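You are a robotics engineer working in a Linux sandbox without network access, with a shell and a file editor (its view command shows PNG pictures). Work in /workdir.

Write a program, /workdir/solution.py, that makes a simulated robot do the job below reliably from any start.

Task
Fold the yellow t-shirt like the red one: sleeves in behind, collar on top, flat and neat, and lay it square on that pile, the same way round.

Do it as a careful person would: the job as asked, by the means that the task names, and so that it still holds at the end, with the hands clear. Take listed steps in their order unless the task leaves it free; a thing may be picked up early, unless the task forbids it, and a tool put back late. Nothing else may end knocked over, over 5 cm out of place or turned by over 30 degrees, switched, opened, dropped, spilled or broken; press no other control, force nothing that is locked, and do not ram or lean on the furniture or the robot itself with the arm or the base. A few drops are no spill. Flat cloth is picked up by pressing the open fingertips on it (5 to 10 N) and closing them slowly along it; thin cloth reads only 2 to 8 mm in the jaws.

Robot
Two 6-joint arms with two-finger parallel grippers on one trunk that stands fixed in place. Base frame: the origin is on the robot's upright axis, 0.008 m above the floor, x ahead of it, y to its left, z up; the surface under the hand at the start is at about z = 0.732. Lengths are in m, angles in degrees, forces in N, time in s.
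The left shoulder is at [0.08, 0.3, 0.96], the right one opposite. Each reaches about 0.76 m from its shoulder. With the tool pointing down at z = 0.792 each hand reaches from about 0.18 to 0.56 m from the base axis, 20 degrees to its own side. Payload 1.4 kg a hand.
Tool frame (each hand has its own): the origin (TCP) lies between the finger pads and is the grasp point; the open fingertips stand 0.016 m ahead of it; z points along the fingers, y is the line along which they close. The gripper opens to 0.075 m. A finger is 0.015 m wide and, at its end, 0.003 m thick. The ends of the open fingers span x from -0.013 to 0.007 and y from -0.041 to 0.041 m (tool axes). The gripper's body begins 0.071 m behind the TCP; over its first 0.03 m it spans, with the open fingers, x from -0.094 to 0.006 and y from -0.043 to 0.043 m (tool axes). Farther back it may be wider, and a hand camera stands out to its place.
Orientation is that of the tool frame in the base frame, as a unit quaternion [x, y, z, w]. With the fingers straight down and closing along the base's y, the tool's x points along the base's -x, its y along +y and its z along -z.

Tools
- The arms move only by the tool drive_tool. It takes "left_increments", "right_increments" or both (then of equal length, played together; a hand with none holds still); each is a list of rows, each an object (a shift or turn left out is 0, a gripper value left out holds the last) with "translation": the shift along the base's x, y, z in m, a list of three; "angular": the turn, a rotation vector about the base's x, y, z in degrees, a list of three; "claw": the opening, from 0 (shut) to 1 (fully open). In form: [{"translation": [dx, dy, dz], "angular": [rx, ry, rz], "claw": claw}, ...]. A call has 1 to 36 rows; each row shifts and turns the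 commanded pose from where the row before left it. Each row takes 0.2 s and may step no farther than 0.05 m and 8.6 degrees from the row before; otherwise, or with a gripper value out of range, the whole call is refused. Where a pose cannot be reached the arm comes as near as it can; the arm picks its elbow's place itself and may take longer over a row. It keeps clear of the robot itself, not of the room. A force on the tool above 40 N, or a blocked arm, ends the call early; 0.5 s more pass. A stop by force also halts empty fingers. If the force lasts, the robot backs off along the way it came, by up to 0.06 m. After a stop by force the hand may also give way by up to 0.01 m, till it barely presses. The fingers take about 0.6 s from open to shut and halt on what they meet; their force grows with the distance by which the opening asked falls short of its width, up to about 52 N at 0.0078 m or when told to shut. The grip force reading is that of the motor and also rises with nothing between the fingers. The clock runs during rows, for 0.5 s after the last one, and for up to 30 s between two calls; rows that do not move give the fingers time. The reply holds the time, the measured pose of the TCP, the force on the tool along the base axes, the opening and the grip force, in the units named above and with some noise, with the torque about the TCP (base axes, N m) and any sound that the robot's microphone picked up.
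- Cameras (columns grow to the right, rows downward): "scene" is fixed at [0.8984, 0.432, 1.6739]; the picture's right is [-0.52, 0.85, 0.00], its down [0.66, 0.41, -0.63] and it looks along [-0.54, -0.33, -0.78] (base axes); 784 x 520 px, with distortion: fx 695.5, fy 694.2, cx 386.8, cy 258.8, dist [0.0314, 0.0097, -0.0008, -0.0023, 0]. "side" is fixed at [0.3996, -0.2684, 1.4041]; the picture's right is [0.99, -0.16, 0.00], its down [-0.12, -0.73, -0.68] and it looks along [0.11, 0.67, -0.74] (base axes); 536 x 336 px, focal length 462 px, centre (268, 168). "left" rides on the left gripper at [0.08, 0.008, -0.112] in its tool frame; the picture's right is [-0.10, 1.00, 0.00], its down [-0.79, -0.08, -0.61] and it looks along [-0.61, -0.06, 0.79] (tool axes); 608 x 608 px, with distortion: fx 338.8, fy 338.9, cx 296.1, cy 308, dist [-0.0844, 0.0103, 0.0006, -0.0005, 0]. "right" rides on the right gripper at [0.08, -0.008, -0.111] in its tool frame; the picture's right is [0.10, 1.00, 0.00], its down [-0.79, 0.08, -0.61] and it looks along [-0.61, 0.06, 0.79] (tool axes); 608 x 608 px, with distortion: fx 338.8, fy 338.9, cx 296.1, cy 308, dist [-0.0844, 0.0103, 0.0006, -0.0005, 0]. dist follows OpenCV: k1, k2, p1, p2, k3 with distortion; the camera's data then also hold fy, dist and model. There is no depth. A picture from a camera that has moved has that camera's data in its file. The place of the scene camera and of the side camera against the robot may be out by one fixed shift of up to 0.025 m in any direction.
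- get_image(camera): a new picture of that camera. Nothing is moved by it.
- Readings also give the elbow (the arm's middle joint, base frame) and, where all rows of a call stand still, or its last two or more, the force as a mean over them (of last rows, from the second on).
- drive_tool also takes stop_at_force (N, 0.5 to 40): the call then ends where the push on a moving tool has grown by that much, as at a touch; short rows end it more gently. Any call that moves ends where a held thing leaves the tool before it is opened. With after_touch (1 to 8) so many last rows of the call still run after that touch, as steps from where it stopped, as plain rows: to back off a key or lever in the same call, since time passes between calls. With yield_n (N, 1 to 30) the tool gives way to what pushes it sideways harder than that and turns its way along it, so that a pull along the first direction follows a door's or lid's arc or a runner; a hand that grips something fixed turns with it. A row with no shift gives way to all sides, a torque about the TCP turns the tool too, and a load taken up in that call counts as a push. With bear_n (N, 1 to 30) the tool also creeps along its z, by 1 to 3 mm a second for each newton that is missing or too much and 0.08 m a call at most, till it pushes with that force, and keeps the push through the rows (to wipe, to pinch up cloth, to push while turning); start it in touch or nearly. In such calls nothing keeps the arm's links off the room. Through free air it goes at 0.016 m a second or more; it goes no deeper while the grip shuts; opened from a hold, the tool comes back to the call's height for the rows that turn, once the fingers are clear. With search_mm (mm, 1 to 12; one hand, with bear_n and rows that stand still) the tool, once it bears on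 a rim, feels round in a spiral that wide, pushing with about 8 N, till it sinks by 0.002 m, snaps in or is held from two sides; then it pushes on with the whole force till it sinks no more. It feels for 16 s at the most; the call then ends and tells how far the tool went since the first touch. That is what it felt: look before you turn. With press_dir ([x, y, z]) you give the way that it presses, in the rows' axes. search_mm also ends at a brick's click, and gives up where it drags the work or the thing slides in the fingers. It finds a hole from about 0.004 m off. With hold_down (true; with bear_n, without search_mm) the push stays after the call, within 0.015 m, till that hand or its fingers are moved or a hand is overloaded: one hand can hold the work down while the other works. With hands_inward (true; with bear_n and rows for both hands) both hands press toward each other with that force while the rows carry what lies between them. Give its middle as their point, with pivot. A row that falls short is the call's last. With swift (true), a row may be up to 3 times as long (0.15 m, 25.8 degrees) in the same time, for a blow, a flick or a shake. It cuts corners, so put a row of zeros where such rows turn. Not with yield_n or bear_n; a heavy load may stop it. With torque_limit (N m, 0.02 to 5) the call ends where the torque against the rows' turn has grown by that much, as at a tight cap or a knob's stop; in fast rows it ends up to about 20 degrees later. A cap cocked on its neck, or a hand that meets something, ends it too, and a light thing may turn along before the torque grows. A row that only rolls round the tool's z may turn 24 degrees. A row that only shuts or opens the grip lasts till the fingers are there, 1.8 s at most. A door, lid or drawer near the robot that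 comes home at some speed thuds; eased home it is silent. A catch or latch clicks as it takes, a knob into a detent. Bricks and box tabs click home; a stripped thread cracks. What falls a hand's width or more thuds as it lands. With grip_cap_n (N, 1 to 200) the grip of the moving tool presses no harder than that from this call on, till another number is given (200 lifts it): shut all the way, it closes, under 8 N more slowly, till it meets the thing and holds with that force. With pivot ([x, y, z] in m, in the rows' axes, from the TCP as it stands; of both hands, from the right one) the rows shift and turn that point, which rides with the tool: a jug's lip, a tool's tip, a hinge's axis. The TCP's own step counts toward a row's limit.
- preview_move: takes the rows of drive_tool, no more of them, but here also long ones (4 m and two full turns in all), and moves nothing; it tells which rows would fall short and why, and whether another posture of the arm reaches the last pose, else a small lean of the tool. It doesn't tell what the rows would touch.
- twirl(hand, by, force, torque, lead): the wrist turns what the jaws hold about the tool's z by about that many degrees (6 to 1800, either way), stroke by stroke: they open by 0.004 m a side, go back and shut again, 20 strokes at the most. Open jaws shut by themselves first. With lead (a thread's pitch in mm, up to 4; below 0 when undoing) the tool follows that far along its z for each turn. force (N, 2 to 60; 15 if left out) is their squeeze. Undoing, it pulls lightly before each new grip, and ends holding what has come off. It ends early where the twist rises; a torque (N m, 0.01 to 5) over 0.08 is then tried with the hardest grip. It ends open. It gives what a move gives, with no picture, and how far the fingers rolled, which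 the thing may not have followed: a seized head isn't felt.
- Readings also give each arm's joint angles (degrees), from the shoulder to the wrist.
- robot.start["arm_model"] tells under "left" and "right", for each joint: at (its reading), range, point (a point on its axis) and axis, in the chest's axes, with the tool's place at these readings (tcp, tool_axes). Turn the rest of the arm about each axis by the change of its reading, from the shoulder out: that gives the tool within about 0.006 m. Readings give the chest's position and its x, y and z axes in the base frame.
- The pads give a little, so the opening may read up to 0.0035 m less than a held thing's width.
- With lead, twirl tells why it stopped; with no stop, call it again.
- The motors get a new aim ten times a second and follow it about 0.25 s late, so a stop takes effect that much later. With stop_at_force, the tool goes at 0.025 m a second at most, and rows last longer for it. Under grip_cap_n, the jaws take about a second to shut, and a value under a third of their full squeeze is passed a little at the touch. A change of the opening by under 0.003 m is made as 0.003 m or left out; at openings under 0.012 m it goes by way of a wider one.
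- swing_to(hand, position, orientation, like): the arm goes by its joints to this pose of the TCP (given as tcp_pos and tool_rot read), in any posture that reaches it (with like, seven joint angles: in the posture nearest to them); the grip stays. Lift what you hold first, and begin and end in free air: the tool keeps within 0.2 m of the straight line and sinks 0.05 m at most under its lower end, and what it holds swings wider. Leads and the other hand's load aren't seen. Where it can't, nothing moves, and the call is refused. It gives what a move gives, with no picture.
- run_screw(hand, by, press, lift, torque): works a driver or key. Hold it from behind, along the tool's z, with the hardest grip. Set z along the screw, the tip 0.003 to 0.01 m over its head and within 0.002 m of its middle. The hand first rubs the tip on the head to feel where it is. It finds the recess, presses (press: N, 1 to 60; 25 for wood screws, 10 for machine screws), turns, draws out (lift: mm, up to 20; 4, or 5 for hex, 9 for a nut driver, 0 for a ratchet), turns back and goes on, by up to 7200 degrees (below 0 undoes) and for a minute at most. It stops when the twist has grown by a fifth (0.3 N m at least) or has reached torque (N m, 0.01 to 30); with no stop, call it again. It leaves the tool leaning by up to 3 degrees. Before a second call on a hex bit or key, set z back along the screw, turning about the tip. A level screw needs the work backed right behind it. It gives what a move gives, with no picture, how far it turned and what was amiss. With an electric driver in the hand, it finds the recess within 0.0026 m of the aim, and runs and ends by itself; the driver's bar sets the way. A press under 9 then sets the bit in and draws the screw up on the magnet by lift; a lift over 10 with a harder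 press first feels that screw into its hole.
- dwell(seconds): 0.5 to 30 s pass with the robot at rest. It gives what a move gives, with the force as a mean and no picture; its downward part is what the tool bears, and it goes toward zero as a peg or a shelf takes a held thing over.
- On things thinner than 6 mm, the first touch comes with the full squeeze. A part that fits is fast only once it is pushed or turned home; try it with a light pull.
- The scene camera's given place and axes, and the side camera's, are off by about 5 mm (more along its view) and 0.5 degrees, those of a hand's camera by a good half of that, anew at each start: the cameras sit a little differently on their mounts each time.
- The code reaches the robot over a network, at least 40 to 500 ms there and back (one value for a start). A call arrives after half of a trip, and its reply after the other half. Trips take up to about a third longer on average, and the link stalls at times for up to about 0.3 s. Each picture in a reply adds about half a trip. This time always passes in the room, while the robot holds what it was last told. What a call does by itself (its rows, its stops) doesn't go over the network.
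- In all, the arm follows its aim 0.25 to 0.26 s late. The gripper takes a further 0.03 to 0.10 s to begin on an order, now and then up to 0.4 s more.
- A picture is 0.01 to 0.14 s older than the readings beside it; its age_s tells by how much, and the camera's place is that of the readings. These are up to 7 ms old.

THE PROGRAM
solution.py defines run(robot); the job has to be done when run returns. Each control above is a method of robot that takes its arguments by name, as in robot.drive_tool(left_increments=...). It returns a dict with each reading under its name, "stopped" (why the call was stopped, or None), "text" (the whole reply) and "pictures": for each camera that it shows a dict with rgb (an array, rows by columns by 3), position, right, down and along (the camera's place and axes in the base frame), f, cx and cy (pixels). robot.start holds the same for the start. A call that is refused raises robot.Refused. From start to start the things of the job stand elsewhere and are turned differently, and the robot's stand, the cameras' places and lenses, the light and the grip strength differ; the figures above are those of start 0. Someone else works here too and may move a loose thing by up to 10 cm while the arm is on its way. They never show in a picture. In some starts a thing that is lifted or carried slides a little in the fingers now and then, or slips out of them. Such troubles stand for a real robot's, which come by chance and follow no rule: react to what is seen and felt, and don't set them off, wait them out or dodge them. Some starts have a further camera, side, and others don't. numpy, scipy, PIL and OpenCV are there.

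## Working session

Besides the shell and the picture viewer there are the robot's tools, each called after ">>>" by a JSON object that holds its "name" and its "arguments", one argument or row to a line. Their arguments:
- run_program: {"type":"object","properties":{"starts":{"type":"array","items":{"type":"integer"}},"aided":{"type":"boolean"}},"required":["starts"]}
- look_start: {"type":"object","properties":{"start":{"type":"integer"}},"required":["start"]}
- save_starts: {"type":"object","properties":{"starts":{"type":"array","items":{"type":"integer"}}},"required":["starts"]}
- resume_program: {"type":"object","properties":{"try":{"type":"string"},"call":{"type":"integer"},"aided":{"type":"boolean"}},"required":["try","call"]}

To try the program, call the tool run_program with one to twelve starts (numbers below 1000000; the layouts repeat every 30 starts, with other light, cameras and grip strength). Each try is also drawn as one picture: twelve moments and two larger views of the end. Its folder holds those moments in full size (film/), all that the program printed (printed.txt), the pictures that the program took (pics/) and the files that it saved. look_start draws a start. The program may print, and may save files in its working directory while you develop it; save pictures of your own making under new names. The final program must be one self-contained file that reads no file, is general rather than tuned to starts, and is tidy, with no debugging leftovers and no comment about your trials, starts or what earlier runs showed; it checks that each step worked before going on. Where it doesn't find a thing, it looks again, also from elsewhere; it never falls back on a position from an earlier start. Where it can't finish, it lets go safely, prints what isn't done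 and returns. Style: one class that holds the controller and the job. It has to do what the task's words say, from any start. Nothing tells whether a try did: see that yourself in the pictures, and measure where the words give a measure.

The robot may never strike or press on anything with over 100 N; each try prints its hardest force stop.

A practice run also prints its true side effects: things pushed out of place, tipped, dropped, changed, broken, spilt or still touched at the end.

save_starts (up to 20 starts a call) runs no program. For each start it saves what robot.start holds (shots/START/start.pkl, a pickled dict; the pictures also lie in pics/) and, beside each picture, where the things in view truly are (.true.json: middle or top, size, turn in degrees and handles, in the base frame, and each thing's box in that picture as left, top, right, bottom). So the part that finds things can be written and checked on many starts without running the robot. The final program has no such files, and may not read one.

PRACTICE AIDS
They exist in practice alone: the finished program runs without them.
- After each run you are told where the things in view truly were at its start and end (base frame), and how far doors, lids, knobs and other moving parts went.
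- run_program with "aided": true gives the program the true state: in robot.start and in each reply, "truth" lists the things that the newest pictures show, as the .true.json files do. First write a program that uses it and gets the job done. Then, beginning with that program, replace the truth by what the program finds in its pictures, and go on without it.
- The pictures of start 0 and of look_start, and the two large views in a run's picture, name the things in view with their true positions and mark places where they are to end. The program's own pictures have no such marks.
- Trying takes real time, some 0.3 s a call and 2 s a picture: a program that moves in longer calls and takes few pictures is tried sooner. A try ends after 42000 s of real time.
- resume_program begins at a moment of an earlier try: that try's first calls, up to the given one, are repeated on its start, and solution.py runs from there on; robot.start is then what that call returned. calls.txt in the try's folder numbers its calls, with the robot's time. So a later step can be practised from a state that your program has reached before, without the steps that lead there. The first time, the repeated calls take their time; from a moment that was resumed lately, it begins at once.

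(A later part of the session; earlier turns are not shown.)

```bash
cd /workdir && cat src/b_1vision.py
```

```text
    # -------------------------------------------------------------- finding things

    @staticmethod
    def largest(mask, convex=False):
        """A mask's largest patch, with its holes or all its hollows filled."""
        mask = cv2.morphologyEx(mask.astype(np.uint8), cv2.MORPH_OPEN, np.ones((3, 3)))
        outlines = sorted(cv2.findContours(mask, cv2.RETR_EXTERNAL, cv2.CHAIN_APPROX_NONE)[0], key=cv2.contourArea)
        mask[:] = 0
        for outline in outlines[-1:]:
            cv2.fillPoly(mask, [cv2.convexHull(outline) if convex else outline], 1)
        return mask

    def map_table(self, views, within=True):
        """Adds the bare table that the views show to the area in which things are looked for."""
        seen = sum(self.from_above(view, self.colours(view).table.astype(np.float32), self.table) for view in views)
        self.bare_table |= self.largest((seen > min(1.5, len(views) / 2)) & within)
        self.table_top = cv2.dilate(self.largest(self.bare_table, convex=True), np.ones((21, 21)))

    def patch(self, views, colour, height):
        """Map mask of the largest patch of a colour that lies so high above the table."""
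        votes = 0
        for view in views:
            masks = self.colours(view)
            vote = getattr(masks, colour).astype(np.float32) - masks.table
            slant = map_distance(view.place) / (view.place[2] - self.table)
            votes = votes + self.from_above(view, vote, self.table + height) / (1 + slant ** 2) ** 2
        return self.largest(votes * self.table_top > 0.02)

    def unmoved(self, hand, colour, mask, place, radius):
        """Whether a new picture shows a patch of colour, round a place, where its mask has it."""
        view = self.picture(hand)
        masks = self.colours(view)
        seen = self.from_above(view, getattr(masks, colour).astype(np.float32) - masks.table, place[2])
        seen *= self.table_top * (map_distance(place) < radius)
        margin = cv2.getStructuringElement(cv2.MORPH_ELLIPSE, (11, 11))
        wrong = np.where(seen > 0, seen * (1 - cv2.dilate(mask, margin)), -seen * cv2.erode(mask, margin))
        self.note("WRONG", int(1000 * wrong.sum() / (np.abs(seen).sum() + 1)))
        return wrong.sum() <= 0.05 * np.abs(seen).sum()

    def rim(self, mask):
        return self.places(np.argwhere(mask > cv2.erode(mask, np.ones((3, 3)))))

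    @staticmethod
    def on_map(image, points):
        """An image's values at places of the map."""
        cells = ([MAP_X[0, 0], MAP_Y[0, 0]] - points[:, :2]) / CELL
        return map_coordinates(image.astype(np.float32), cells.T, order=1, mode="nearest")

    def measure_shirt(self, mask):
        """The open shirt's frame, from the middle of its hem, and its measures."""
        points = self.places(np.argwhere(mask))
        centre = points.mean(0)

        def symmetry(yaw):
            across = heading(yaw + 90)
            return self.on_map(mask, points[::7] - 2 * np.outer((points[::7] - centre) @ across, across)).mean()

        yaw = max(np.arange(-90, 90, 3), key=symmetry)
        yaw = max(yaw + np.arange(-2, 2.1, 0.25), key=symmetry)
        u, v = local(frame(centre, yaw), points)
        if u[np.abs(v).argmax()] < 0:
            yaw, u, v = wrap(yaw + 180), -u, -v
        hem = np.percentile(u, 0.2)
        u, v = u - hem, np.abs(v)
        half = np.percentile(v[u < 0.3 * u.max()], 99.5)
        cuff = np.array([[u[i], v[i]] for i in (np.argmax(v - u - (v < half + 0.02)), np.argmax(v + 0.3 * u))])
        return frame(centre + hem * heading(yaw), yaw), Record(length=u.max(), half=half, cuff=cuff,
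                                                               symmetry=symmetry(yaw))

    def follow(self, shirt, known, mask):
        """The frame in which a known part of the outline, (u, v), best fits a mask, and the misfit."""
        edge = mask > cv2.erode(mask, np.ones((3, 3)))
        away = np.minimum(cv2.distanceTransform((~edge).astype(np.uint8), cv2.DIST_L2, 5) * CELL, 0.012)
        found = []
        for yaw in shirt.yaw + np.arange(-40, 41, 2):
            cells = np.round(-known.T @ frame(shirt.origin, yaw).axes[:2, :2] / CELL).astype(int)
            corner = cells.min(0)
            stencil = np.zeros(cells.max(0) - corner + 1, np.float32)
            np.add.at(stencil, tuple((cells - corner).T), 1 / len(cells))
            misfit, _, at, _ = cv2.minMaxLoc(cv2.matchTemplate(away, stencil, cv2.TM_CCORR))
            found.append((misfit, *self.places(np.array([at[::-1] - corner]))[0, :2], yaw))
        start = np.array(min(found)[1:])

        def misfit(values):
            guess = frame([*values[:2], self.table], values[2])
            return self.on_map(away, guess.origin + known.T @ guess.axes[:2]).mean()

        best = minimize(misfit, start, method="Nelder-Mead",
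                        options={"initial_simplex": start + np.eye(4, 3) * [CELL, CELL, 1], "maxiter": 50})
        return frame([*best.x[:2], self.table], best.x[2]), best.fun

    @staticmethod
    def box(points, yaw):
        """The tightest rectangle round points, turned within 45 degrees of yaw: its middle frame, with size."""
        centre, _, angle = cv2.minAreaRect(points[:, :2].astype(np.float32))
        middle = frame([*centre, points[0, 2]], yaw + (angle - yaw + 45) % 90 - 45)
        middle.size = np.ptp(local(middle, points), axis=1)
        return middle

    def measure_pile(self, views):
        """The top shirt's middle frame, with its size and mask, or None where it isn't seen."""
        mask = self.largest(self.patch(views, "red", PILE_RIM), convex=True)
        if mask.sum() * CELL ** 2 < 0.008:
            return None
        points = self.places(np.argwhere(mask))
        red = np.max([self.on_map(self.from_above(view, self.colours(view).red.astype(np.float32),
                                                  self.table + PILE_RIM), points) for view in views], 0)
        # The print lies away from the collar, and the shoulders leave the corners beside it empty.
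        to_collar = np.average(points, 0, red) + self.box(points, 0).origin - 2 * points.mean(0)
        pile = self.box(points, bearing(to_collar))
        length, width = pile.size
        pile.mask, pile.whole = mask, len(points) * CELL ** 2 > 0.87 * length * width and length > width > 0.8 * length
        return pile

    def look_down(self, point, first_swing=0):
        """A picture from the right hand, taken from as straight above a point as the arm allows."""
        outward = bearing(point - self.arms["right"].point[0])
        swings = sorted(range(-90, 91, 30), key=lambda swing: abs(swing - first_swing))
        for tilt, far, swing in product((0, 7, 14, 21, 30, 40), (0.37, 0.33), swings):
            lean = turn(np.radians(tilt) * heading(outward - 90))
            axes = lean @ attitude(outward + swing, -14)
            tip = point + far * lean @ UP - axes @ CAMERA
            if self.comfortable("right", tip, axes):
                self.travel({"right": pose(tip, axes, OPEN)})
                break
        self.rest()
        self.views = [self.picture("right")]
        self.map_table(self.views, map_distance(point) < 0.2)
        return self.views

    def find_pile(self):
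        """Takes a close look at the pile, and looks round for it if it isn't where it was last seen."""
        for swing in (0, 60, -60, 0):
            self.pile = self.pile or self.measure_pile(self.look(0.3, 0.32, 1.04, 20 + swing / 2, 12))
            if self.pile:
                self.pile = self.measure_pile(self.look_down(spot(self.pile, 0, 0, PILE_RIM), swing))
            if self.pile and self.pile.whole:
                return
            self.note("PILE again", self.pile and self.pile.size)
        raise RuntimeError("the pile can't be made out")

    def survey(self):
        """Maps the yellow cloth; if hardly any is seen, from other places too."""
        views = []
        for where in ((), (0.36, 0.2, 1.04, -10, 22), (0.3, 0.32, 1.04, 20, 12)):
            views += self.look(*where)
            self.views = views
            self.cloth = self.patch(views, "yellow", 0.004)
            if self.cloth.sum() * CELL ** 2 > 0.015:
                return
        raise RuntimeError("the yellow shirt isn't to be seen")

    def find_shirt(self):
        self.survey()
        for x in (0.24, 0.36, None):
            self.shirt, self.cut = self.measure_shirt(self.cloth)
            self.note("SHIRT", round(self.cut.symmetry, 3), round(self.cut.length, 3))
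            if self.cut.symmetry > 0.93:
                return
            if x:
                self.cloth = self.patch(self.look(x, 0.3, 1.04, -45, 18) + self.look(x, 0.15, 1.04, 0, 18), "yellow", 0.004)
        raise RuntimeError("the yellow shirt doesn't lie spread out")

    def track(self, known):
        """Finds the shirt's frame anew by a part of its outline, (u, v), that hasn't changed shape."""
        self.survey()
        self.shirt, misfit = self.follow(self.shirt, known, self.cloth)
        self.note("follow", self.shirt.origin, self.shirt.yaw, misfit)

    def outline(self):
        return local(self.shirt, self.rim(self.cloth))

    def measure_packet(self, point, yaw):
        """The middle frame, with size, of the folded shirt near a point at the height of its outline."""
        for swing in (0, 60, -60):
            self.cloth = self.patch(self.look_down(point, swing), "yellow", point[2] - self.table)
            if self.cloth.sum() * CELL ** 2 < 0.01:
                self.survey()
            packet = self.box(self.rim(self.cloth), yaw)
            if np.linalg.norm(local(packet, point)) < 0.035:
                break
            point = np.r_[packet.origin[:2], point[2]]
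        return packet
```

```bash
cd /workdir && cat src/b_2hands.py
```

```text
    # -------------------------------------------------------------- handling cloth

    def reach(self, hand, tip, axes, width, press=0.0, rows=1, below=0.0):
        """A waypoint whose tool leans, about a point so far below its tip, as little as it takes for the arm to get there."""
        outward = bearing(tip - self.arms[hand].point[0])
        leans = (turn(np.radians(lean * heading(outward - 90) + roll * heading(outward))) for lean, roll in LEANS)
        leant = ((tip + below * (lean @ UP - UP), lean @ axes) for lean in leans)
        return pose(*next((it for it in leant if self.comfortable(hand, *it)), (tip, axes)), width, press, rows)

    def holding(self, hand, thickness=0.0005):
        return self.reading[hand + "_grip_width"] > thickness

    def plan_grip(self, hand, edge, inward, bite, end, spin=0, pitches=range(-20, 46, 5), facing=None):
        """The best way to pinch an edge and take it to end, the hand turning by spin; or None."""
        inner = edge + bite * heading(inward)
        width = bite + 0.016
        facing = bearing(edge - self.arms[hand].point[0]) / 2 if facing is None else facing
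        yaw = facing + min(wrap(inward + 90 - facing), wrap(inward - 90 - facing), key=abs)
        best = None
        for pitch in sorted(pitches, key=abs):
            if best and abs(pitch) >= best.cost:
                break
            if not all(self.comfortable(hand, at, attitude(yaw, pitch))
                       for at in (inner, inner - width / 2 * heading(inward), inner + 0.04 * UP)):
                continue
            leans = sorted((abs(pitch) + 1.5 * abs(p - pitch) + 1.2 * abs(r), p, r)
                           for p in pitches for r in range(-30, 31, 10))
            lean = next((it for it in leans if self.comfortable(hand, end, attitude(yaw + spin, *it[1:]))), None)
            if lean is None:
                break
            if not best or lean[0] < best.cost:
                best = Record(hand=hand, inner=inner, inward=heading(inward), width=width, cost=lean[0],
                              first=np.array([yaw, pitch, 0.0]), last=np.array([yaw + spin, *lean[1:]]))
        return best

    def pinch(self, grips, press):
        """One finger stands on the cloth while the other sweeps its edge up against it; True if all hands hold."""
        wide, shut = {}, {}
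        for grip in grips:
            axes = attitude(*grip.first)
            shut[grip.hand] = grip.inner + 0.009 * abs(axes[2, 0]) * UP
            wide[grip.hand] = pose(shut[grip.hand] - grip.width / 2 * grip.inward, axes, grip.width)
        for hand in SIDE.keys() - wide.keys():
            self.step_aside(hand)
        high, near = ({hand: self.reach(hand, at.tip + z * UP, at.axes, at.width, rows=3) for hand, at in wide.items()}
                      for z in (0.07, 0.032))
        if (self.travel(high) and self.move({hand: [at] for hand, at in near.items()})
                and all(self.unmoved(hand, "yellow", self.cloth, at + 0.003 * UP, 0.06) for hand, at in shut.items())):
            paths = {}
            for hand, at in wide.items():
                off = (near[hand].tip - self.true_pose(hand).tip) * [1, 1, 0]
                low = shut[hand] + off
                paths[hand] = [pose(at.tip + off + 0.008 * UP, at.axes, at.width, rows=2),
                               pose(at.tip + off, at.axes, at.width, press, rows=3),
                               pose(low, at.axes, 0, press, rows=6), pose(low, at.axes, 0, rows=3),
                               pose(low + 0.018 * UP, at.axes, 0, rows=2)]
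            held = self.move(paths) and all(map(self.holding, wide))
            self.note("PINCH", *["%.1f" % (1000 * self.reading[hand + "_grip_width"]) for hand in wide])
            self.seen("shut", *wide)
            if held:
                return True
            self.move({hand: [pose(shut[hand] + 0.006 * UP, at.axes, self.arms[hand].width),
                              pose(at.tip + 0.006 * UP, at.axes, at.width, rows=3)] for hand, at in wide.items()},
                      patience=4)
        self.move({hand: [at] for hand, at in high.items()}, patience=4)
        return False

    def arc(self, grip, start, end, height):
        """Eight waypoints that turn a pinched edge over."""
        path = []
        for angle in np.linspace(0, np.pi, 9)[1:]:
            share = (1 - np.cos(angle)) / 2
            axes = attitude(*grip.first + min(1, 1.3 * share) * (grip.last - grip.first))
            tip = start + share * (end - start)
            tip[2] += (self.table + height - tip[2]) * np.sin(angle)
            path.append(self.reach(grip.hand, tip, axes, 0))
        return path

    def let_go(self, hands, ahead):
        """Opens while moving on, so that the trailing finger strokes the pinched edge flat."""
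        self.move({hand: [self.reach(hand, self.arms[hand].goal.tip + far * ahead + high * UP,
                                     self.arms[hand].goal.axes, 0.024, rows=2)
                          for far, high in ((0.01, 0), (0.035, 0.004), (0.035, 0.06))] for hand in hands}, patience=6)

    def jaw(self, lower, axes, width, press=0.0, rows=3):
        """A waypoint of the right hand, lying on its side, by the place of its lower fingertip."""
        return self.reach("right", lower + width / 2 * axes[:, 1] * np.sign(axes[2, 1]), axes, width, press, rows)

    def pat(self, packet):
        """Flattens the shirt on the pile with the right hand's fingertips."""
        def tips(yaw):
            within = frame(spot(packet, -0.008, 0, 0.048), yaw)
            return [spot(within, u, v) for u in (0.062, 0, -0.062) for v in (0.045, -0.045)]

        yaw = max(packet.yaw + np.array([0, -90, 90]),
                  key=lambda it: sum(self.comfortable("right", tip, attitude(it)) for tip in tips(it)))
        path = [self.reach("right", tip + z * UP, attitude(yaw), 0.05, press, rows)
                for tip in tips(yaw) for z, press, rows in ((0.055, 0, 2), (0, 7, 4), (0, 7, 2), (0.055, 0, 3))]
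        if self.travel({"right": path[0]}):
            self.move({"right": path[1:]}, patience=8)

    def withdraw(self):
        """Sets down whatever is still held, and takes both hands clear."""
        for hand, arm in self.arms.items():
            with suppress(self.robot.Refused):
                at = arm.goal
                if not arm.width and self.holding(hand):
                    low = np.r_[at.tip[:2], min(at.tip[2], self.table + 0.07)]
                    self.move({hand: [self.reach(hand, low, at.axes, width, rows=3) for width in (0, 0.04)]}, patience=8)
                high = np.r_[at.tip[:2], max(at.tip[2], self.table + 0.14)]
                self.move({hand: [self.reach(hand, high, at.axes, max(arm.width, 0.04))]}, patience=4)
        for hand in SIDE:
            with suppress(self.robot.Refused):
                self.step_aside(hand)
```

```bash
cd /workdir && cat src/b_3job.py; cat src/dev.py; cat exp.py
```

```text
    # ------------------------------------------------------------ folding the sides

    def turn_in(self, side, edge, home, bite, spare, ahead, height, drop, press):
        """Turns the edge at (u, v), whose place in the open shirt is home, onto the back; v counts outward."""
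        line = self.pile.size[1] / 2 - self.o.line
        u, v = np.clip(home, edge - 0.04, edge + 0.04) - [0, bite]
        end = spot(self.shirt, u + ahead, side * (2 * line - v + spare), drop)
        inward = -side * self.shirt.axes[1]
        grips = [self.plan_grip(hand, spot(self.shirt, edge[0], side * edge[1]), bearing(inward), bite, end + 0.02 * inward)
                 for hand in SIDE]
        grip = min(filter(None, grips), key=lambda it: it.cost - 6 * SIDE[it.hand] * side, default=None)
        self.note("plan", grip and (grip.hand, grip.first.round(), grip.last.round()), edge, home)
        if grip is None:
            return False
        known = self.outline()
        if self.pinch([grip], press):
            path = self.arc(grip, self.arms[grip.hand].goal.tip, end, height * (v - line))
            self.move({grip.hand: path}, step=0.03, patience=6)
            self.let_go([grip.hand], inward)
        self.track(known[:, side * known[1] < line - 0.03])
        return True

    def fold_side(self, side):
        """Turns one side in, first by the hem's corner and then by the cuff, till nothing of it stands out."""
        o = self.o
        hem_tries = cuff_tries = 0
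        while True:
            u, v = points = self.outline() * [[1], [side]]
            out = u[v > self.pile.size[1] / 2 + 0.032]
            if not len(out):
                self.top("sleeve")
                self.note("SIDE", [int(1000 * np.max(v[np.abs(u - at) < 0.02], initial=0)) for at in np.linspace(0.02, self.cut.length - 0.04, 5)])
                return
            if out.min() < 0.05 or out.max() < self.cut.length / 2:
                corner = points[:, np.argmax(v - (u if out.min() < 0.05 else 0))]
                reached = hem_tries < 4 and any(self.turn_in(
                    side, corner + [up, 0], (up, self.cut.half), bite=0.025 + 0.004 * hem_tries, spare=0.01, ahead=-0.006,
                    height=0.9, drop=0.012, press=2.5 + 0.5 * hem_tries) for up in (0.022, 0.035, 0.05, 0.07, 0.1))
                hem_tries += 1
            else:
                corner = points[:, np.argmax(v + 0.3 * u)]
                reached = cuff_tries < 4 and any(self.turn_in(
                    side, corner + along, self.cut.cuff[1] + along, bite=0.022 + 0.004 * cuff_tries, spare=0.022,
                    ahead=-0.008, height=0.7, drop=0.02, press=2.5 + 0.5 * cuff_tries)
                    for along in np.outer((0, 0.4, 0.8), self.cut.cuff[0] - self.cut.cuff[1]))
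                cuff_tries += 1
            if not reached:
                raise RuntimeError("a side of the shirt can't be turned in")

    # -------------------------------------------------------------- folding in half

    def draw_away(self, far):
        """Slides the strip away from the robot with the fingertips on its neck."""
        start, end = (spot(self.shirt, self.cut.length - 0.035 + u, 0) for u in (0, far))
        hand = "left" if end[1] > 0 else "right"
        axes = self.reach(hand, end + 0.03 * UP, attitude(bearing(end - self.arms[hand].point[0]), 10), 0).axes
        low = (0.009 * abs(axes[2, 0]) + 0.002) * UP
        self.step_aside(OTHER[hand])
        if (self.travel({hand: self.reach(hand, start + 0.07 * UP, axes, 0.06)})
                and self.unmoved(hand, "yellow", self.cloth, start + 0.004 * UP, 0.1)):
            self.move({hand: [pose(start + low + 0.01 * UP, axes, 0.06, rows=3), pose(start + low, axes, 0.06, 4, rows=3),
                              pose(end + low, axes, 0.06, 4, rows=10)]})
            self.move({hand: [self.reach(hand, self.arms[hand].goal.tip + 0.07 * UP, axes, 0.06, rows=4)]}, patience=4)
        self.track(self.outline())
        self.note("DRAW", round(far, 3), self.shirt.origin[0].round(3))

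    def hem_corners(self):
        """Where each hand is to take the strip's hem."""
        u, v = self.outline()
        across = {hand: side * ((side * v[u < u.min() + 0.04]).max() - 0.024) for hand, side in SIDE.items()}
        return {hand: spot(self.shirt, u[np.abs(v - at) < 0.01].min(), at) for hand, at in across.items()}

    def take_hem(self):
        """Pinches both corners of the hem, once they lie clear of the robot's trunk; returns the grips."""
        misses = 0
        for _ in range(7):
            corners = self.hem_corners()
            lacking = HEM_CLEAR + 0.004 * misses - min(corner[0] for corner in corners.values())
            if lacking > 0:
                self.draw_away(lacking + 0.028)
                continue
            pitch = 25 + max(0, 220 * (0.12 - np.linalg.norm(corners["left"] - corners["right"])))
            grips = [next(filter(None, (self.plan_grip(
                hand, corner, self.shirt.yaw - SIDE[hand] * slant, HEM_BITE + 0.003 * min(misses, 3),
                corner + (0.52 - corner[0]) * self.shirt.axes[0] + 0.03 * UP, SIDE[hand] * (slant + 10),
                np.arange(pitch, 56, 5), -90 * SIDE[hand]) for slant in (10, 20, 0, 30, -10))), None)
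                for hand, corner in corners.items()]
            self.note("plan", [grip and (grip.first.round(), grip.last.round()) for grip in grips])
            if all(grips) and self.pinch(grips, 2.5 + 0.3 * misses):
                return grips
            misses += 1
            self.track(self.outline())
        raise RuntimeError("the hem can't be picked up")

    def sight_collar(self):
        """(u, v) of the middle of the collar's end as the hands see it while they hold the hem over it, or None."""
        self.rest()
        self.views = [self.picture(hand) for hand in SIDE]
        u, v = local(self.shirt, self.places(np.argwhere(self.patch(self.views, "yellow", 0.005))))
        end = np.max(u[np.abs(v) < 0.08], initial=0)
        shoulders = v[(u > end - 0.035) & (np.abs(v) < 0.13)]
        if len(shoulders) and abs(np.ptp(shoulders) - self.pile.size[1]) < 0.05:
            return end, (shoulders.max() + shoulders.min()) / 2
        return None

    def fold_in_half(self):
        """Lifts the hem, which draws the collar within reach, and lays it on the shoulders."""
        o = self.o
        for _ in range(3):
            grips = self.take_hem()
            ahead = self.shirt.axes[0]
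            draw = np.clip(spot(self.shirt, self.cut.length, 0)[0] - 0.54, 0, 0.2)
            back = np.clip(min(grip.inner[0] for grip in grips) - HEM_CLEAR - 0.005, 0, draw)
            rise = np.interp(draw - back, [0, 0.025, 0.07, 0.105], [0.085, 0.125, 0.18, 0.22])
            half = np.linalg.norm(grips[0].inner - grips[1].inner) / 2

            def paths(collar, middle):
                return {grip.hand: [self.reach(grip.hand, grip.inner - back * ahead + z * UP, attitude(*grip.first), 0)
                                    for z in (0.04, rise)] + self.arc(
                    grip, grip.inner - back * ahead + rise * UP,
                    spot(self.shirt, collar - o.short - HEM_BITE, middle + o.offset + SIDE[grip.hand] * half, 0.03), 0.13)
                    for grip in grips}

            over = self.move({hand: path[:7] for hand, path in paths(self.cut.length - draw, 0).items()}, 0.025, 8)
            if over and all(map(self.holding, SIDE)):
                collar = self.sight_collar() or self.sight_collar() or (self.cut.length - draw, 0)
                self.note("MID", round(collar[0] - self.cut.length + draw, 3), round(collar[1], 3))
                self.move({hand: path[7:] for hand, path in paths(*collar).items()}, 0.02, 8)
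                self.let_go(SIDE, ahead)
                self.travel({hand: pose([0.4, 0.25 * side, self.table + 0.2], attitude(-45 * side, 15), OPEN)
                             for hand, side in SIDE.items()})
                return spot(self.shirt, collar[0] - self.cut.length / 4, collar[1], PACKET_RIM)
            self.move({grip.hand: [self.reach(grip.hand, grip.inner + z * UP, attitude(*grip.first), 0) for z in (0.08, 0.015)]
                       for grip in grips}, 0.025, 8)
            self.let_go(SIDE, -0.4 * ahead)
            known = self.outline()
            self.track(known[:, known[0] > self.cut.length / 2])
            self.draw_away(max(0, self.outline()[0].min()) + 0.02)
        raise RuntimeError("the hem keeps slipping from the fingers")

    # ----------------------------------------------------------------- onto the pile

    def least_dip(self, tip, yaw, skew, lean, dips):
        """The flattest of dips at which the right hand can slide to tip and back out; infinite if none."""
        out = 0.06 * heading(yaw - lean * (90 + skew)) + 0.02 * UP
        return next((dip for dip in dips if all(self.comfortable("right", at, flipped(yaw, skew, dip, lean))
                                                for at in (tip, tip + out))), np.inf)

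    def plan_scoop(self, packet):
        """Where the right hand takes the packet's side, and at which skew, so that it can also lay it down."""
        o = self.o
        u, v = local(packet, self.rim(self.cloth))
        sides = v[np.abs(u - o.gu) < 0.04]
        out = -sides.min() - o.deep
        plans = [Record(skew=skew, out=out, hang=sides.max() + out,
                        dip=self.least_dip(spot(packet, o.gu, -out, 0.01), packet.yaw, skew, 1, range(o.dip, 60, 4)),
                        last_dip=self.least_dip(spot(self.pile, o.gu + o.du, out + o.over, o.ez), self.pile.yaw, skew, -1, range(o.edip, 80, 4)))
                 for skew in range(-15, 66, 5)]
        plan = min(plans, key=lambda it: o.skewcost * abs(it.skew) + it.dip + 0.6 * it.last_dip)
        if plan.dip + plan.last_dip == np.inf:
            raise RuntimeError("the folded shirt or the pile is out of reach")
        self.note("CARRY", plan.skew, plan.dip, plan.last_dip)
        return plan

    def scoop(self, place):
        """Slides a finger under the packet's right side and shuts on all its layers; returns it and the plan."""
        o = self.o
        glide = 0.0025
        for attempt in range(5):
            self.find_pile()
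            packet = self.measure_packet(place, self.shirt.yaw)
            self.top("packet", packet, 0.015, half=(0.16, 0.15))
            self.note("PACKET", (1000 * packet.size).astype(int), round(packet.yaw - self.shirt.yaw, 1))
            if np.abs(packet.size - self.pile.size).max() > 0.08:
                raise RuntimeError("the shirt hasn't folded to the size of the pile")
            place = spot(packet, 0, 0, PACKET_RIM)
            plan = self.plan_scoop(packet)
            # Pushed along the table at a skew, the fingertip jams: it goes in square and swivels under the cloth.
            inward, aslant = packet.axes[1], heading(packet.yaw + 90 - plan.skew)
            square, skewed = (flipped(packet.yaw, skew, plan.dip, 1) for skew in (0, plan.skew))
            hold = spot(packet, o.gu, -plan.out, glide)
            under = hold - 0.03 * aslant + 0.02 * inward
            beside = under - (o.deep + 0.016 + (under - hold) @ inward) * inward
            above = self.jaw(beside + 0.07 * UP, square, o.gape)
            if not (self.travel({"right": above}) and self.unmoved("right", "yellow", self.cloth, beside + 0.01 * UP, 0.12)):
                continue
            shut = self.move({"right": [
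                self.jaw(beside + 0.01 * UP, square, o.gape), self.jaw(beside, square, o.gape, o.skim),
                self.jaw(under, square, o.gape, o.skim, rows=6), self.jaw(hold - 0.01 * aslant + 0.002 * UP, skewed, o.gape, rows=1),
                self.jaw(hold + 0.005 * UP, skewed, 0, rows=5), self.jaw(hold + 0.012 * UP, skewed, 0)]}, patience=2)
            self.seen("held", "right")
            self.note("HELD", self.reading["right_grip_width"], self.reading["right_finger_force"])
            if not shut or not self.holding("right", 0.005 - 0.0005 * attempt):
                glide += -0.001 if shut else 0.004
            elif attempt > 1 or self.unmoved("left", "red", self.pile.mask, spot(self.pile, 0, 0, 0.03), 0.16) or True:
                return packet, plan
            self.move({"right": [self.jaw(at + 0.005 * UP, axes, o.gape) for at, axes in
                                 [(hold, skewed), (under, square)] * shut + [(beside, square)]] + [above]}, patience=6)
        raise RuntimeError("the folded shirt can't be picked up whole")

    def carry(self, path):
        """Takes the packet through waypoints and makes sure that it is still held."""
        done = self.move({"right": path}, step=self.o.step, patience=8)
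        if not self.holding("right", 0.002):
            raise RuntimeError("the folded shirt has slipped from the fingers")
        if not done:
            raise RuntimeError("the arm was stopped on its way to the pile")

    def lay_on_pile(self, place):
        """Draws the packet by its side across the pile and turns it over onto it, which brings the collar on top."""
        o = self.o
        post = np.array([0.36, 0.33, 1.1])
        self.travel({"left": self.reach("left", post, attitude(bearing(self.pile.origin - post), 38), OPEN)})
        packet, plan = self.scoop(place)
        pile, skew = self.pile, plan.skew
        end = spot(pile, o.gu + o.du, plan.out + o.over, o.ez)

        def over(far, high, lean):
            axes = flipped(pile.yaw, skew, plan.last_dip, lean)
            return self.reach("right", end + plan.hang * (high * UP - far * pile.axes[1]), axes, 0, rows=2, below=o.below * high)

        lift = [self.reach("right", spot(packet, o.gu, far - plan.out, high), flipped(packet.yaw, skew, plan.dip, lean), 0)
                for far, high, lean in o.raise_]
        # The lower fold creeps open while the packet hangs free, so there is no halt between table and pile.
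        self.carry(lift + [over(*it) for it in o.near])
        self.carry([over(*it) for it in o.cross + o.lay])
        self.seen("laid", "right")
        axes = self.arms["right"].goal.axes
        clear = end + (o.deep + 0.03) / np.cos(np.radians(skew)) * heading(pile.yaw + 90 + skew)
        self.move({"right": [self.jaw(at, axes, 0.04, rows=4) for at in (end, clear, clear + 0.05 * UP)]}, patience=8)



import os, re, time, pickle, builtins
class Dev(ShirtFolder):
    def __init__(s,robot):
        s.t0=time.time(); s.truth={}; s.n=int(re.findall(r'start(\d+)',os.getcwd())[0]); s.k=0
        s.upd(robot.start); np.set_printoptions(suppress=True,precision=4,linewidth=200)
        super().__init__(robot)
    def upd(s,r):
        for t in r.get('truth') or []: s.truth[t['name']]=t
    def note(s,*a):
        with open('log.txt','a') as f: builtins.print(*a,file=f)
    def move(s,paths,*a,**k):
        ok=super().move(paths,*a,**k); r=s.reading
        import sys
        s.note('%s t=%.1f real=%.0f'%(sys._getframe(1).f_code.co_name,r['t'],time.time()-s.t0),('DRIFT' if any(s.arms[h].adrift for h in paths) else '') if ok else 'FAIL '+str(r['stopped'])+str([v for k,v in r.items() if 'out of reach' in k]))
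        for h in paths:
            p=s.true_pose(h);g=paths[h][-1]
            s.note('   ',h[0],(p.tip-s.table*UP).round(4),'err',((p.tip-g.tip)*1000).round(1),np.degrees(turn_between(g.axes,p.axes)).round(1),'F',r[h+'_force'],'w',r[h+'_grip_width'],r[h+'_finger_force'],'q',np.degrees(s.joints(h)).round().astype(int))
        return ok
    def picture(s,h):
        real=s.robot
        class Tap:
            def get_image(_,**k):
                r=real.get_image(**k); s.upd(r); return r
        s.robot=Tap()
        try: return super().picture(h)
        finally: s.robot=real
    def snap(s,tag,*cams,top=0.005):
        s.k+=1
        for c in cams:
            if c.startswith('top'):
                v=s.picture(c[3:]); X,Y=np.meshgrid(np.arange(0.8,0.1,-.001),np.arange(0.5,-0.7,-.001),indexing='ij')
                a,b=s.project(v,np.stack([X,Y,X*0+s.table+top],-1)); im=cv2.remap(v.rgb,a.astype('f'),b.astype('f'),cv2.INTER_CUBIC)
            elif c in SIDE: im=s.picture(c).rgb
            else:
                try: r=s.robot.get_image(camera=c)
                except s.robot.Refused: continue
                s.upd(r); im=r['pictures'][c]['rgb']
            cv2.imwrite(f'{tag}_{c}.jpg',im[...,::-1])
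        y=s.truth.get('yellow t-shirt')
        if y: s.note('SNAP',tag,y['own_corners'],y['neck'],'top %.3f'%(y['top_z']-s.table),y['lies_open'])
    def true_shirt(s):
        y=s.truth['yellow t-shirt']; c=np.array(y['own_corners']); o=(c[0]+c[1])/2; ang=bearing(np.array(y['neck'])-o); o[2]=s.table
        return (lambda u,v,z=0:o+u*heading(ang)+v*heading(ang+90)+z*UP),ang
    def corner(s,i):
        c=np.array(s.truth['yellow t-shirt']['own_corners'][i]); c[2]=s.table; return c
    def seen(s,tag,*cams):
        if tag in s.show: s.snap('%02d%s'%(s.k,tag),*cams)
    show=()
    def top(s,tag,F=None,z=0.008,views=None,half=(0.24,0.2)):
        s.k+=1
        if F is None: F=frame(s.places(np.argwhere(s.cloth)).mean(0),s.shirt.yaw)
        U,V=np.meshgrid(np.arange(half[0],-half[0],-.001),np.arange(half[1],-half[1],-.001),indexing='ij');P=F.origin+U[...,None]*F.axes[0]+V[...,None]*F.axes[1];P[...,2]=s.table+z
        o=[cv2.remap(v.rgb,*[a.astype('f') for a in s.project(v,P)],cv2.INTER_CUBIC) for v in views or s.views]
        if tag in('end','packet'): [cv2.rectangle(i,(60,60),(240,260),(255,0,255),1) for i in o]
        cv2.imwrite('T%02d%s.jpg'%(s.k,tag),max(o,key=lambda i:(i[30:-30,70:-70].max(2)>70).sum())[...,::-1])
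        y=s.truth.get('yellow t-shirt')
        if y: s.note('TOP',tag,'top %.3f'%(y['top_z']-s.table),y['lies_open'],local(s.shirt,np.array(y['own_corners']+[y['neck']])).T.round(3).tolist())
    def save(s,tag):
        keep={k:v for k,v in s.__dict__.items() if k not in('robot','o','show','t0','reading')}
        pickle.dump(keep,open('state_%.1f.pkl'%s.reading['t'],'wb')); s.note('SAVED',tag,s.reading['t'])
    def load(s):
        import glob
        F=sorted(glob.glob('/workdir/runs/*_start%d/state_%.1f.pkl'%(s.n,s.reading['t']))+glob.glob('/workdir/runs/*_start%d_*/state_%.1f.pkl'%(s.n,s.reading['t'])))
        if F: s.__dict__.update(pickle.load(open(F[-1],'rb')))
        return bool(F)
    def finish(s):
        k=s.measure_packet(spot(s.pile,0,0,0.056),s.pile.yaw); r=s.truth.get('folded red t-shirt')
        P=frame([*r['centre'][:2],s.table],r['yaw']+90) if r else s.pile
        s.top('end',P,0.056,half=(0.16,0.15)); u,v=local(P,s.rim(s.cloth)); mm=lambda a:(1000*np.array(a)).round().astype(int)
        s.note('END',mm(local(P,k.origin)),'%.0f'%(k.yaw-P.yaw),mm(k.size),mm([u.min(),u.max(),v.min(),v.max()])); s.save('end'); return k
STD=((1.2,1.05,0),(1.15,0.8,-0.1),(0.85,0.5,-0.5),(0.5,0.24,-0.85),(0.25,0.1,-1),(0,0,-1))
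TRIP=((1.33,1.0,0),(1.2,0.83,-0.15),(0.8,0.55,-0.5),(0.45,0.26,-0.85),(0.22,0.1,-1),(0,0,-1))
A=dict(raise_=((0.005,0.05,0.75),(0.0,0.095,0.5)),near=((-0.6,0.35,0.4),),cross=((0,0.6,0.3),(0.8,0.72,0.2)))
B=dict(raise_=((0.01,0.05,0.7),(0.035,0.1,0.35)),near=(),cross=((-0.7,0.95,0.05),))
BASE=dict(A,line=0.007,short=0.028,offset=0.004,gu=0.026,skewcost=0.35,edip=20,deep=0.048,ez=0.069,over=0.011,du=-0.004,lay=STD,gape=0.062,dip=28,skim=1,step=0.047,below=0.09)
T=dict(lay=TRIP)
V={272:T,277:T,244:T,252:T,254:T,258:T}
def run(robot):
    c=Dev(robot); c.o=Record(**{**BASE,**V.get(c.n,{}),**V.get(int(re.findall(r'runs/(\d+)',os.getcwd())[0]),{})}); c.show=('held','laid')
    try:
        if not c.load():
            views=c.calibrate(); c.map_table(views); c.pile=c.measure_pile(views); c.find_pile(); c.find_shirt()
            for side in(-1,1): c.fold_side(side)
            c.save('strip'); c.place=c.fold_in_half(); c.save('half')
        c.lay_on_pile(c.place); c.pat(c.finish()); c.finish()
    except RuntimeError as e: print(e)
    c.withdraw()
```

```bash
cd /workdir && cat g.py s.py ed.py calls.py t7.py; python3 s.py 027 PINCH SIDE PACKET CARRY HELD END; python3 g.py 027 9 165 'T*packet*:-1' 'T*end*:0' 'T*end*:1'
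```

```text
import sys,glob,re,cv2,numpy as np,os
# g.py prefix cols height pattern[:index] ... : grid over all runs of a prefix
pre,cols,h=sys.argv[1],int(sys.argv[2]),int(sys.argv[3]); ims=[]
pre,*only=pre.split(',')
for d in sorted(glob.glob(f'runs/{pre}_*'),key=lambda d:int(re.findall(r'start(\d+)',d)[0])):
    n=re.findall(r'start(\d+)',d)[0]
    if only and n not in only: continue
    for p in sys.argv[4:]:
        p,*i=p.split(':'); F=sorted(glob.glob(f'{d}/{p}'))
        if i: F=[F[int(i[0])]] if -len(F)<=int(i[0])<len(F) else [None]
        for f in F:
            m=cv2.imread(f) if f else np.zeros((480,400,3),np.uint8); m=cv2.resize(m,(int(m.shape[1]*h/m.shape[0]),h),interpolation=cv2.INTER_AREA); t=n+' '+os.path.basename(f or '')[:-4]
            cv2.putText(m,t,(4,14),0,0.45,(0,0,0),3);cv2.putText(m,t,(4,14),0,0.45,(255,255,255),1); ims.append(m)
rows=[np.hstack(ims[i:i+cols]) for i in range(0,len(ims),cols)];W=max(r.shape[1] for r in rows)
cv2.imwrite('pics/m.png',np.vstack([np.pad(r,((0,0),(0,W-r.shape[1]),(0,0))) for r in rows]))
import sys,glob,re
for d in sorted(glob.glob(f'runs/{sys.argv[1]}_*'),key=lambda d:int(re.findall(r'start(\d+)',d)[0])):
    t=open(d+'/log.txt').read()
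    o=[d[14:],'top',*[x[2:].lstrip('0') for x in re.findall(r'TOP \w+ top ([\d.]+)',t)]]
    for k in sys.argv[2:]:
        f=re.findall(r'(?m)^'+k+r' ([^\n]*)',t)
        if f: o+=[k[:3],'|'.join(f)]
    o+=[re.sub(r'real=\d+ |None|the arm would |\(1 is.*?\)','',x)[:90] for x in re.findall(r'\w+ t=\S+ real=\d+ (?:FAIL|DRIFT)[^\n]*|plan None',t)][:3]
    print(re.sub(' +',' ',' '.join(o)).replace(', ',' ').replace('[ ','['))
def edit(f,*pairs):
    s=open(f).read()
    for a,b in zip(pairs[::2],pairs[1::2]):
        assert s.count(a)==1,(s.count(a),a)
        s=s.replace(a,b)
    open(f,'w').write(s)
def method(f,name,new):
    import re
    s=open(f).read(); a=s.index('    def '+name+'('); m=re.search(r'\n(    def |    @|    # ---)',s[a+5:]); b=a+5+m.start()+1 if m else len(s)
    open(f,'w').write(s[:a]+(new.strip('\n')+'\n\n' if new else '')+s[b:])
import sys,glob,re
for d in sorted(glob.glob(f'runs/{sys.argv[1]}_*')):
    C=[l.split() for l in open(d+'/calls.txt') if l[0].isdigit()]
    print(d[5:],[(a,[c[0] for c in C if abs(float(c[1])-float(t))<0.051]) for a,t in re.findall(r'SAVED (\w+) (\S+)',open(d+'/log.txt').read())][:3])
from off import *
import json
c=Off(0);c.table=0.735
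L=[]
for n in range(20):
    tr=[t for f in glob.glob(f'shots/{n}/pics/*.true.json') for t in json.load(open(f))['things']]
    y=[t for t in tr if t['name'].startswith('yellow')][0];k=np.array(y['own_corners']);o=(k[0]+k[1])/2;o[2]=c.table
    r=[t for t in tr if 'red' in t['name']]
    L.append((frame(o,bearing(np.array(y['neck'])-o)),frame([*r[0]['centre'][:2],c.table],r[0]['yaw']+90) if r else None))
if __name__=='__main__':
  for n,(s,p) in enumerate(L):
    drag=np.clip(spot(s,.3,0)[0]-.42,0,.16);pk=frame(spot(s,.3-drag,0),s.yaw)
    a=[max([r for r in range(0,80,5) if all(c.comfortable('right',spot(pk,0,v,0.02),attitude(pk.yaw,b,r)) for v in(-.12,-.03))],default=-1) for b in(-20,-10,0,10,20)]
    b=p and [max([r for r in range(0,80,5) if all(c.comfortable('right',spot(p,0,v,0.06),attitude(p.yaw,b,-r)) for v in(.11,.03))],default=-1) for b in(-20,-10,0,10,20)]
    print(n,s.origin[:2].round(2),round(s.yaw),a,p and (p.origin[:2].round(2),p.yaw),b)
242 top 26 29 35 84 76 PIN 2.7|1.2|2.7|1.9|2.7 4.1 SID [79 84 84 85 92]|[91 97 96 97 101] PAC [199 183] -2.6 CAR 55 28 20 HEL 0.0082 15.6 END [7 -8] 8 [188 179] [-85 103 -103 89]|[5 -8] 7 [190 176] [-93 105 -103 86]
244 top 24 25 37 87 72 PIN 2.4|2.4|2.8|1.8|3.2 2.8 SID [78 82 83 83 86]|[86 92 95 92 89] PAC [199 177] -3.8 CAR 40 28 20 HEL 0.0084 18.8 END [0 -4] 2 [196 181] [-96 100 -97 85]|[-2 -3] 1 [198 175] [-100 98 -90 86]
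246 top 22 27 47 78 72 PIN 2.0|1.6|2.0|2.5|2.5 2.3|3.4 2.5|0.0 2.5|2.0 3.2 SID [82 86 86 86 80]|[83 92 92 87 86] PAC [198 172] 2.9 CAR 20 28 20 HEL 0.0083 24.6 END [3 -11] -6 [196 175] [-101 105 -104 83]|[0 -9] -7 [196 175] [-101 103 -103 82] pinch t=160.8 FAIL ['row 15 (row 15: meet the other arm; short by 0.009 m and 0.0 degrees) pinch t=162.3 DRIFT pinch t=163.7 DRIFT
247 top 27 26 44 89 75 PIN 2.7|2.1|2.7|2.1|4.0 2.7 SID [65 71 76 77 83]|[95 97 94 86 81] PAC [197 177] -4.7 CAR 0 28 20 HEL 0.0088 21.2 END [-14 6] 1 [190 158] [-111 82 -72 85]|[-16 10] -0 [192 156] [-112 80 -69 88]
252 top 24 27 35 80 77 PIN 1.8|1.8|2.2|1.8|3.6 2.2 SID [82 85 84 83 83]|[83 92 95 97 98] PAC [199 177] -1.9 CAR 0 28 32 HEL 0.0072 55.2 END [3 -12] 6 [194 203] [-103 102 -110 93]|[5 -12] 8 [192 205] [-102 104 -110 99] travel t=180.9 FAIL ['row 12 (row 12: joint 4 at its end ; short by 0.024 m and 7.0 degree pat t=237.9 FAIL ["row 1 (row 1: meet the robot's body; short by 0.047 m and 0.0 degrees)" travel t=241.8 DRIFT
253 top 28 28 40 79 72 PIN 2.3|1.6|4.3|2.3|2.7 3.5 SID [79 85 83 84 86]|[85 97 96 97 93] PAC [204 179] -3.3 CAR 50 28 20 HEL 0.0078 22.5 END [6 -9] 1 [197 176] [-91 105 -98 80]|[5 -5] -1 [200 174] [-96 105 -92 81]
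254 top 23 26 34 82 72 PIN 1.8|1.8|2.4|2.1|4.2 3.8 SID [83 86 86 84 86]|[82 87 88 89 93] PAC [198 172] -3.2 CAR 5 28 20 HEL 0.0084 50.3 END [-2 -1] 1 [194 177] [-100 95 -89 88]|[-2 3] 3 [197 171] [-104 98 -82 92]
255 top 25 32 45 84 73 PIN 2.9|1.1|2.2|3.1|3.1 3.3 SID [80 86 89 91 93]|[87 94 92 92 87] PAC [200 184] -2.7 CAR 30 28 20 HEL 0.0084 21.5 END [5 0] -1 [193 182] [-93 100 -90 93]|[-1 2] 2 [198 178] [-99 99 -86 93]
258 top 33 33 31 85 70 PIN 2.1|2.3|2.6|0.3|2.1|3.9 2.9 SID [81 87 90 87 88]|[93 89 83 80 79] PAC [193 180] -0.2 CAR 10 28 20 HEL 0.0083 13.7 END [-3 -6] -1 [185 183] [-95 90 -98 86]|[1 -2] 0 [190 176] [-94 96 -90 86] travel t=189.4 FAIL ['row 13 (row 13: joint 4 at its end ; short by 0.024 m and 7.0 degree pat t=247.0 FAIL ["row 1 (row 1: meet the robot's body; short by 0.021 m and 0.0 degrees)" travel t=250.0 DRIFT
259 top 25 26 40 88 77 PIN 2.7|2.0|2.4|1.5|3.6 4.3 SID [77 84 85 85 88]|[88 97 95 94 93] PAC [200 180] 1.6 CAR 0 28 20 HEL 0.009 28.3 END [5 2] 7 [194 178] [-101 107 -81 93]|[2 4] 7 [198 176] [-104 106 -82 95]
272 top 24 34 39 88 74 PIN 2.8|1.2|2.5|1.6|3.9 3.9 SID [80 87 88 89 92]|[90 95 95 94 87] PAC [197 184] -2.8 CAR 55 28 20 HEL 0.0083 17.5 END [3 -1] -1 [194 183] [-95 99 -92 92]|[-2 -2] -1 [194 182] [-99 95 -93 90]
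277 top 25 31 40 96 76 PIN 3.1|1.6|2.5|1.6|2.5 3.2 SID [78 83 80 79 82]|[86 93 94 92 95] PAC [199 179] -3.7 CAR 0 28 20 HEL 0.007 43.9 END [-13 4] 5 [190 182] [-113 86 -82 97]|[-15 5] 5 [195 184] [-118 86 -83 98]
```

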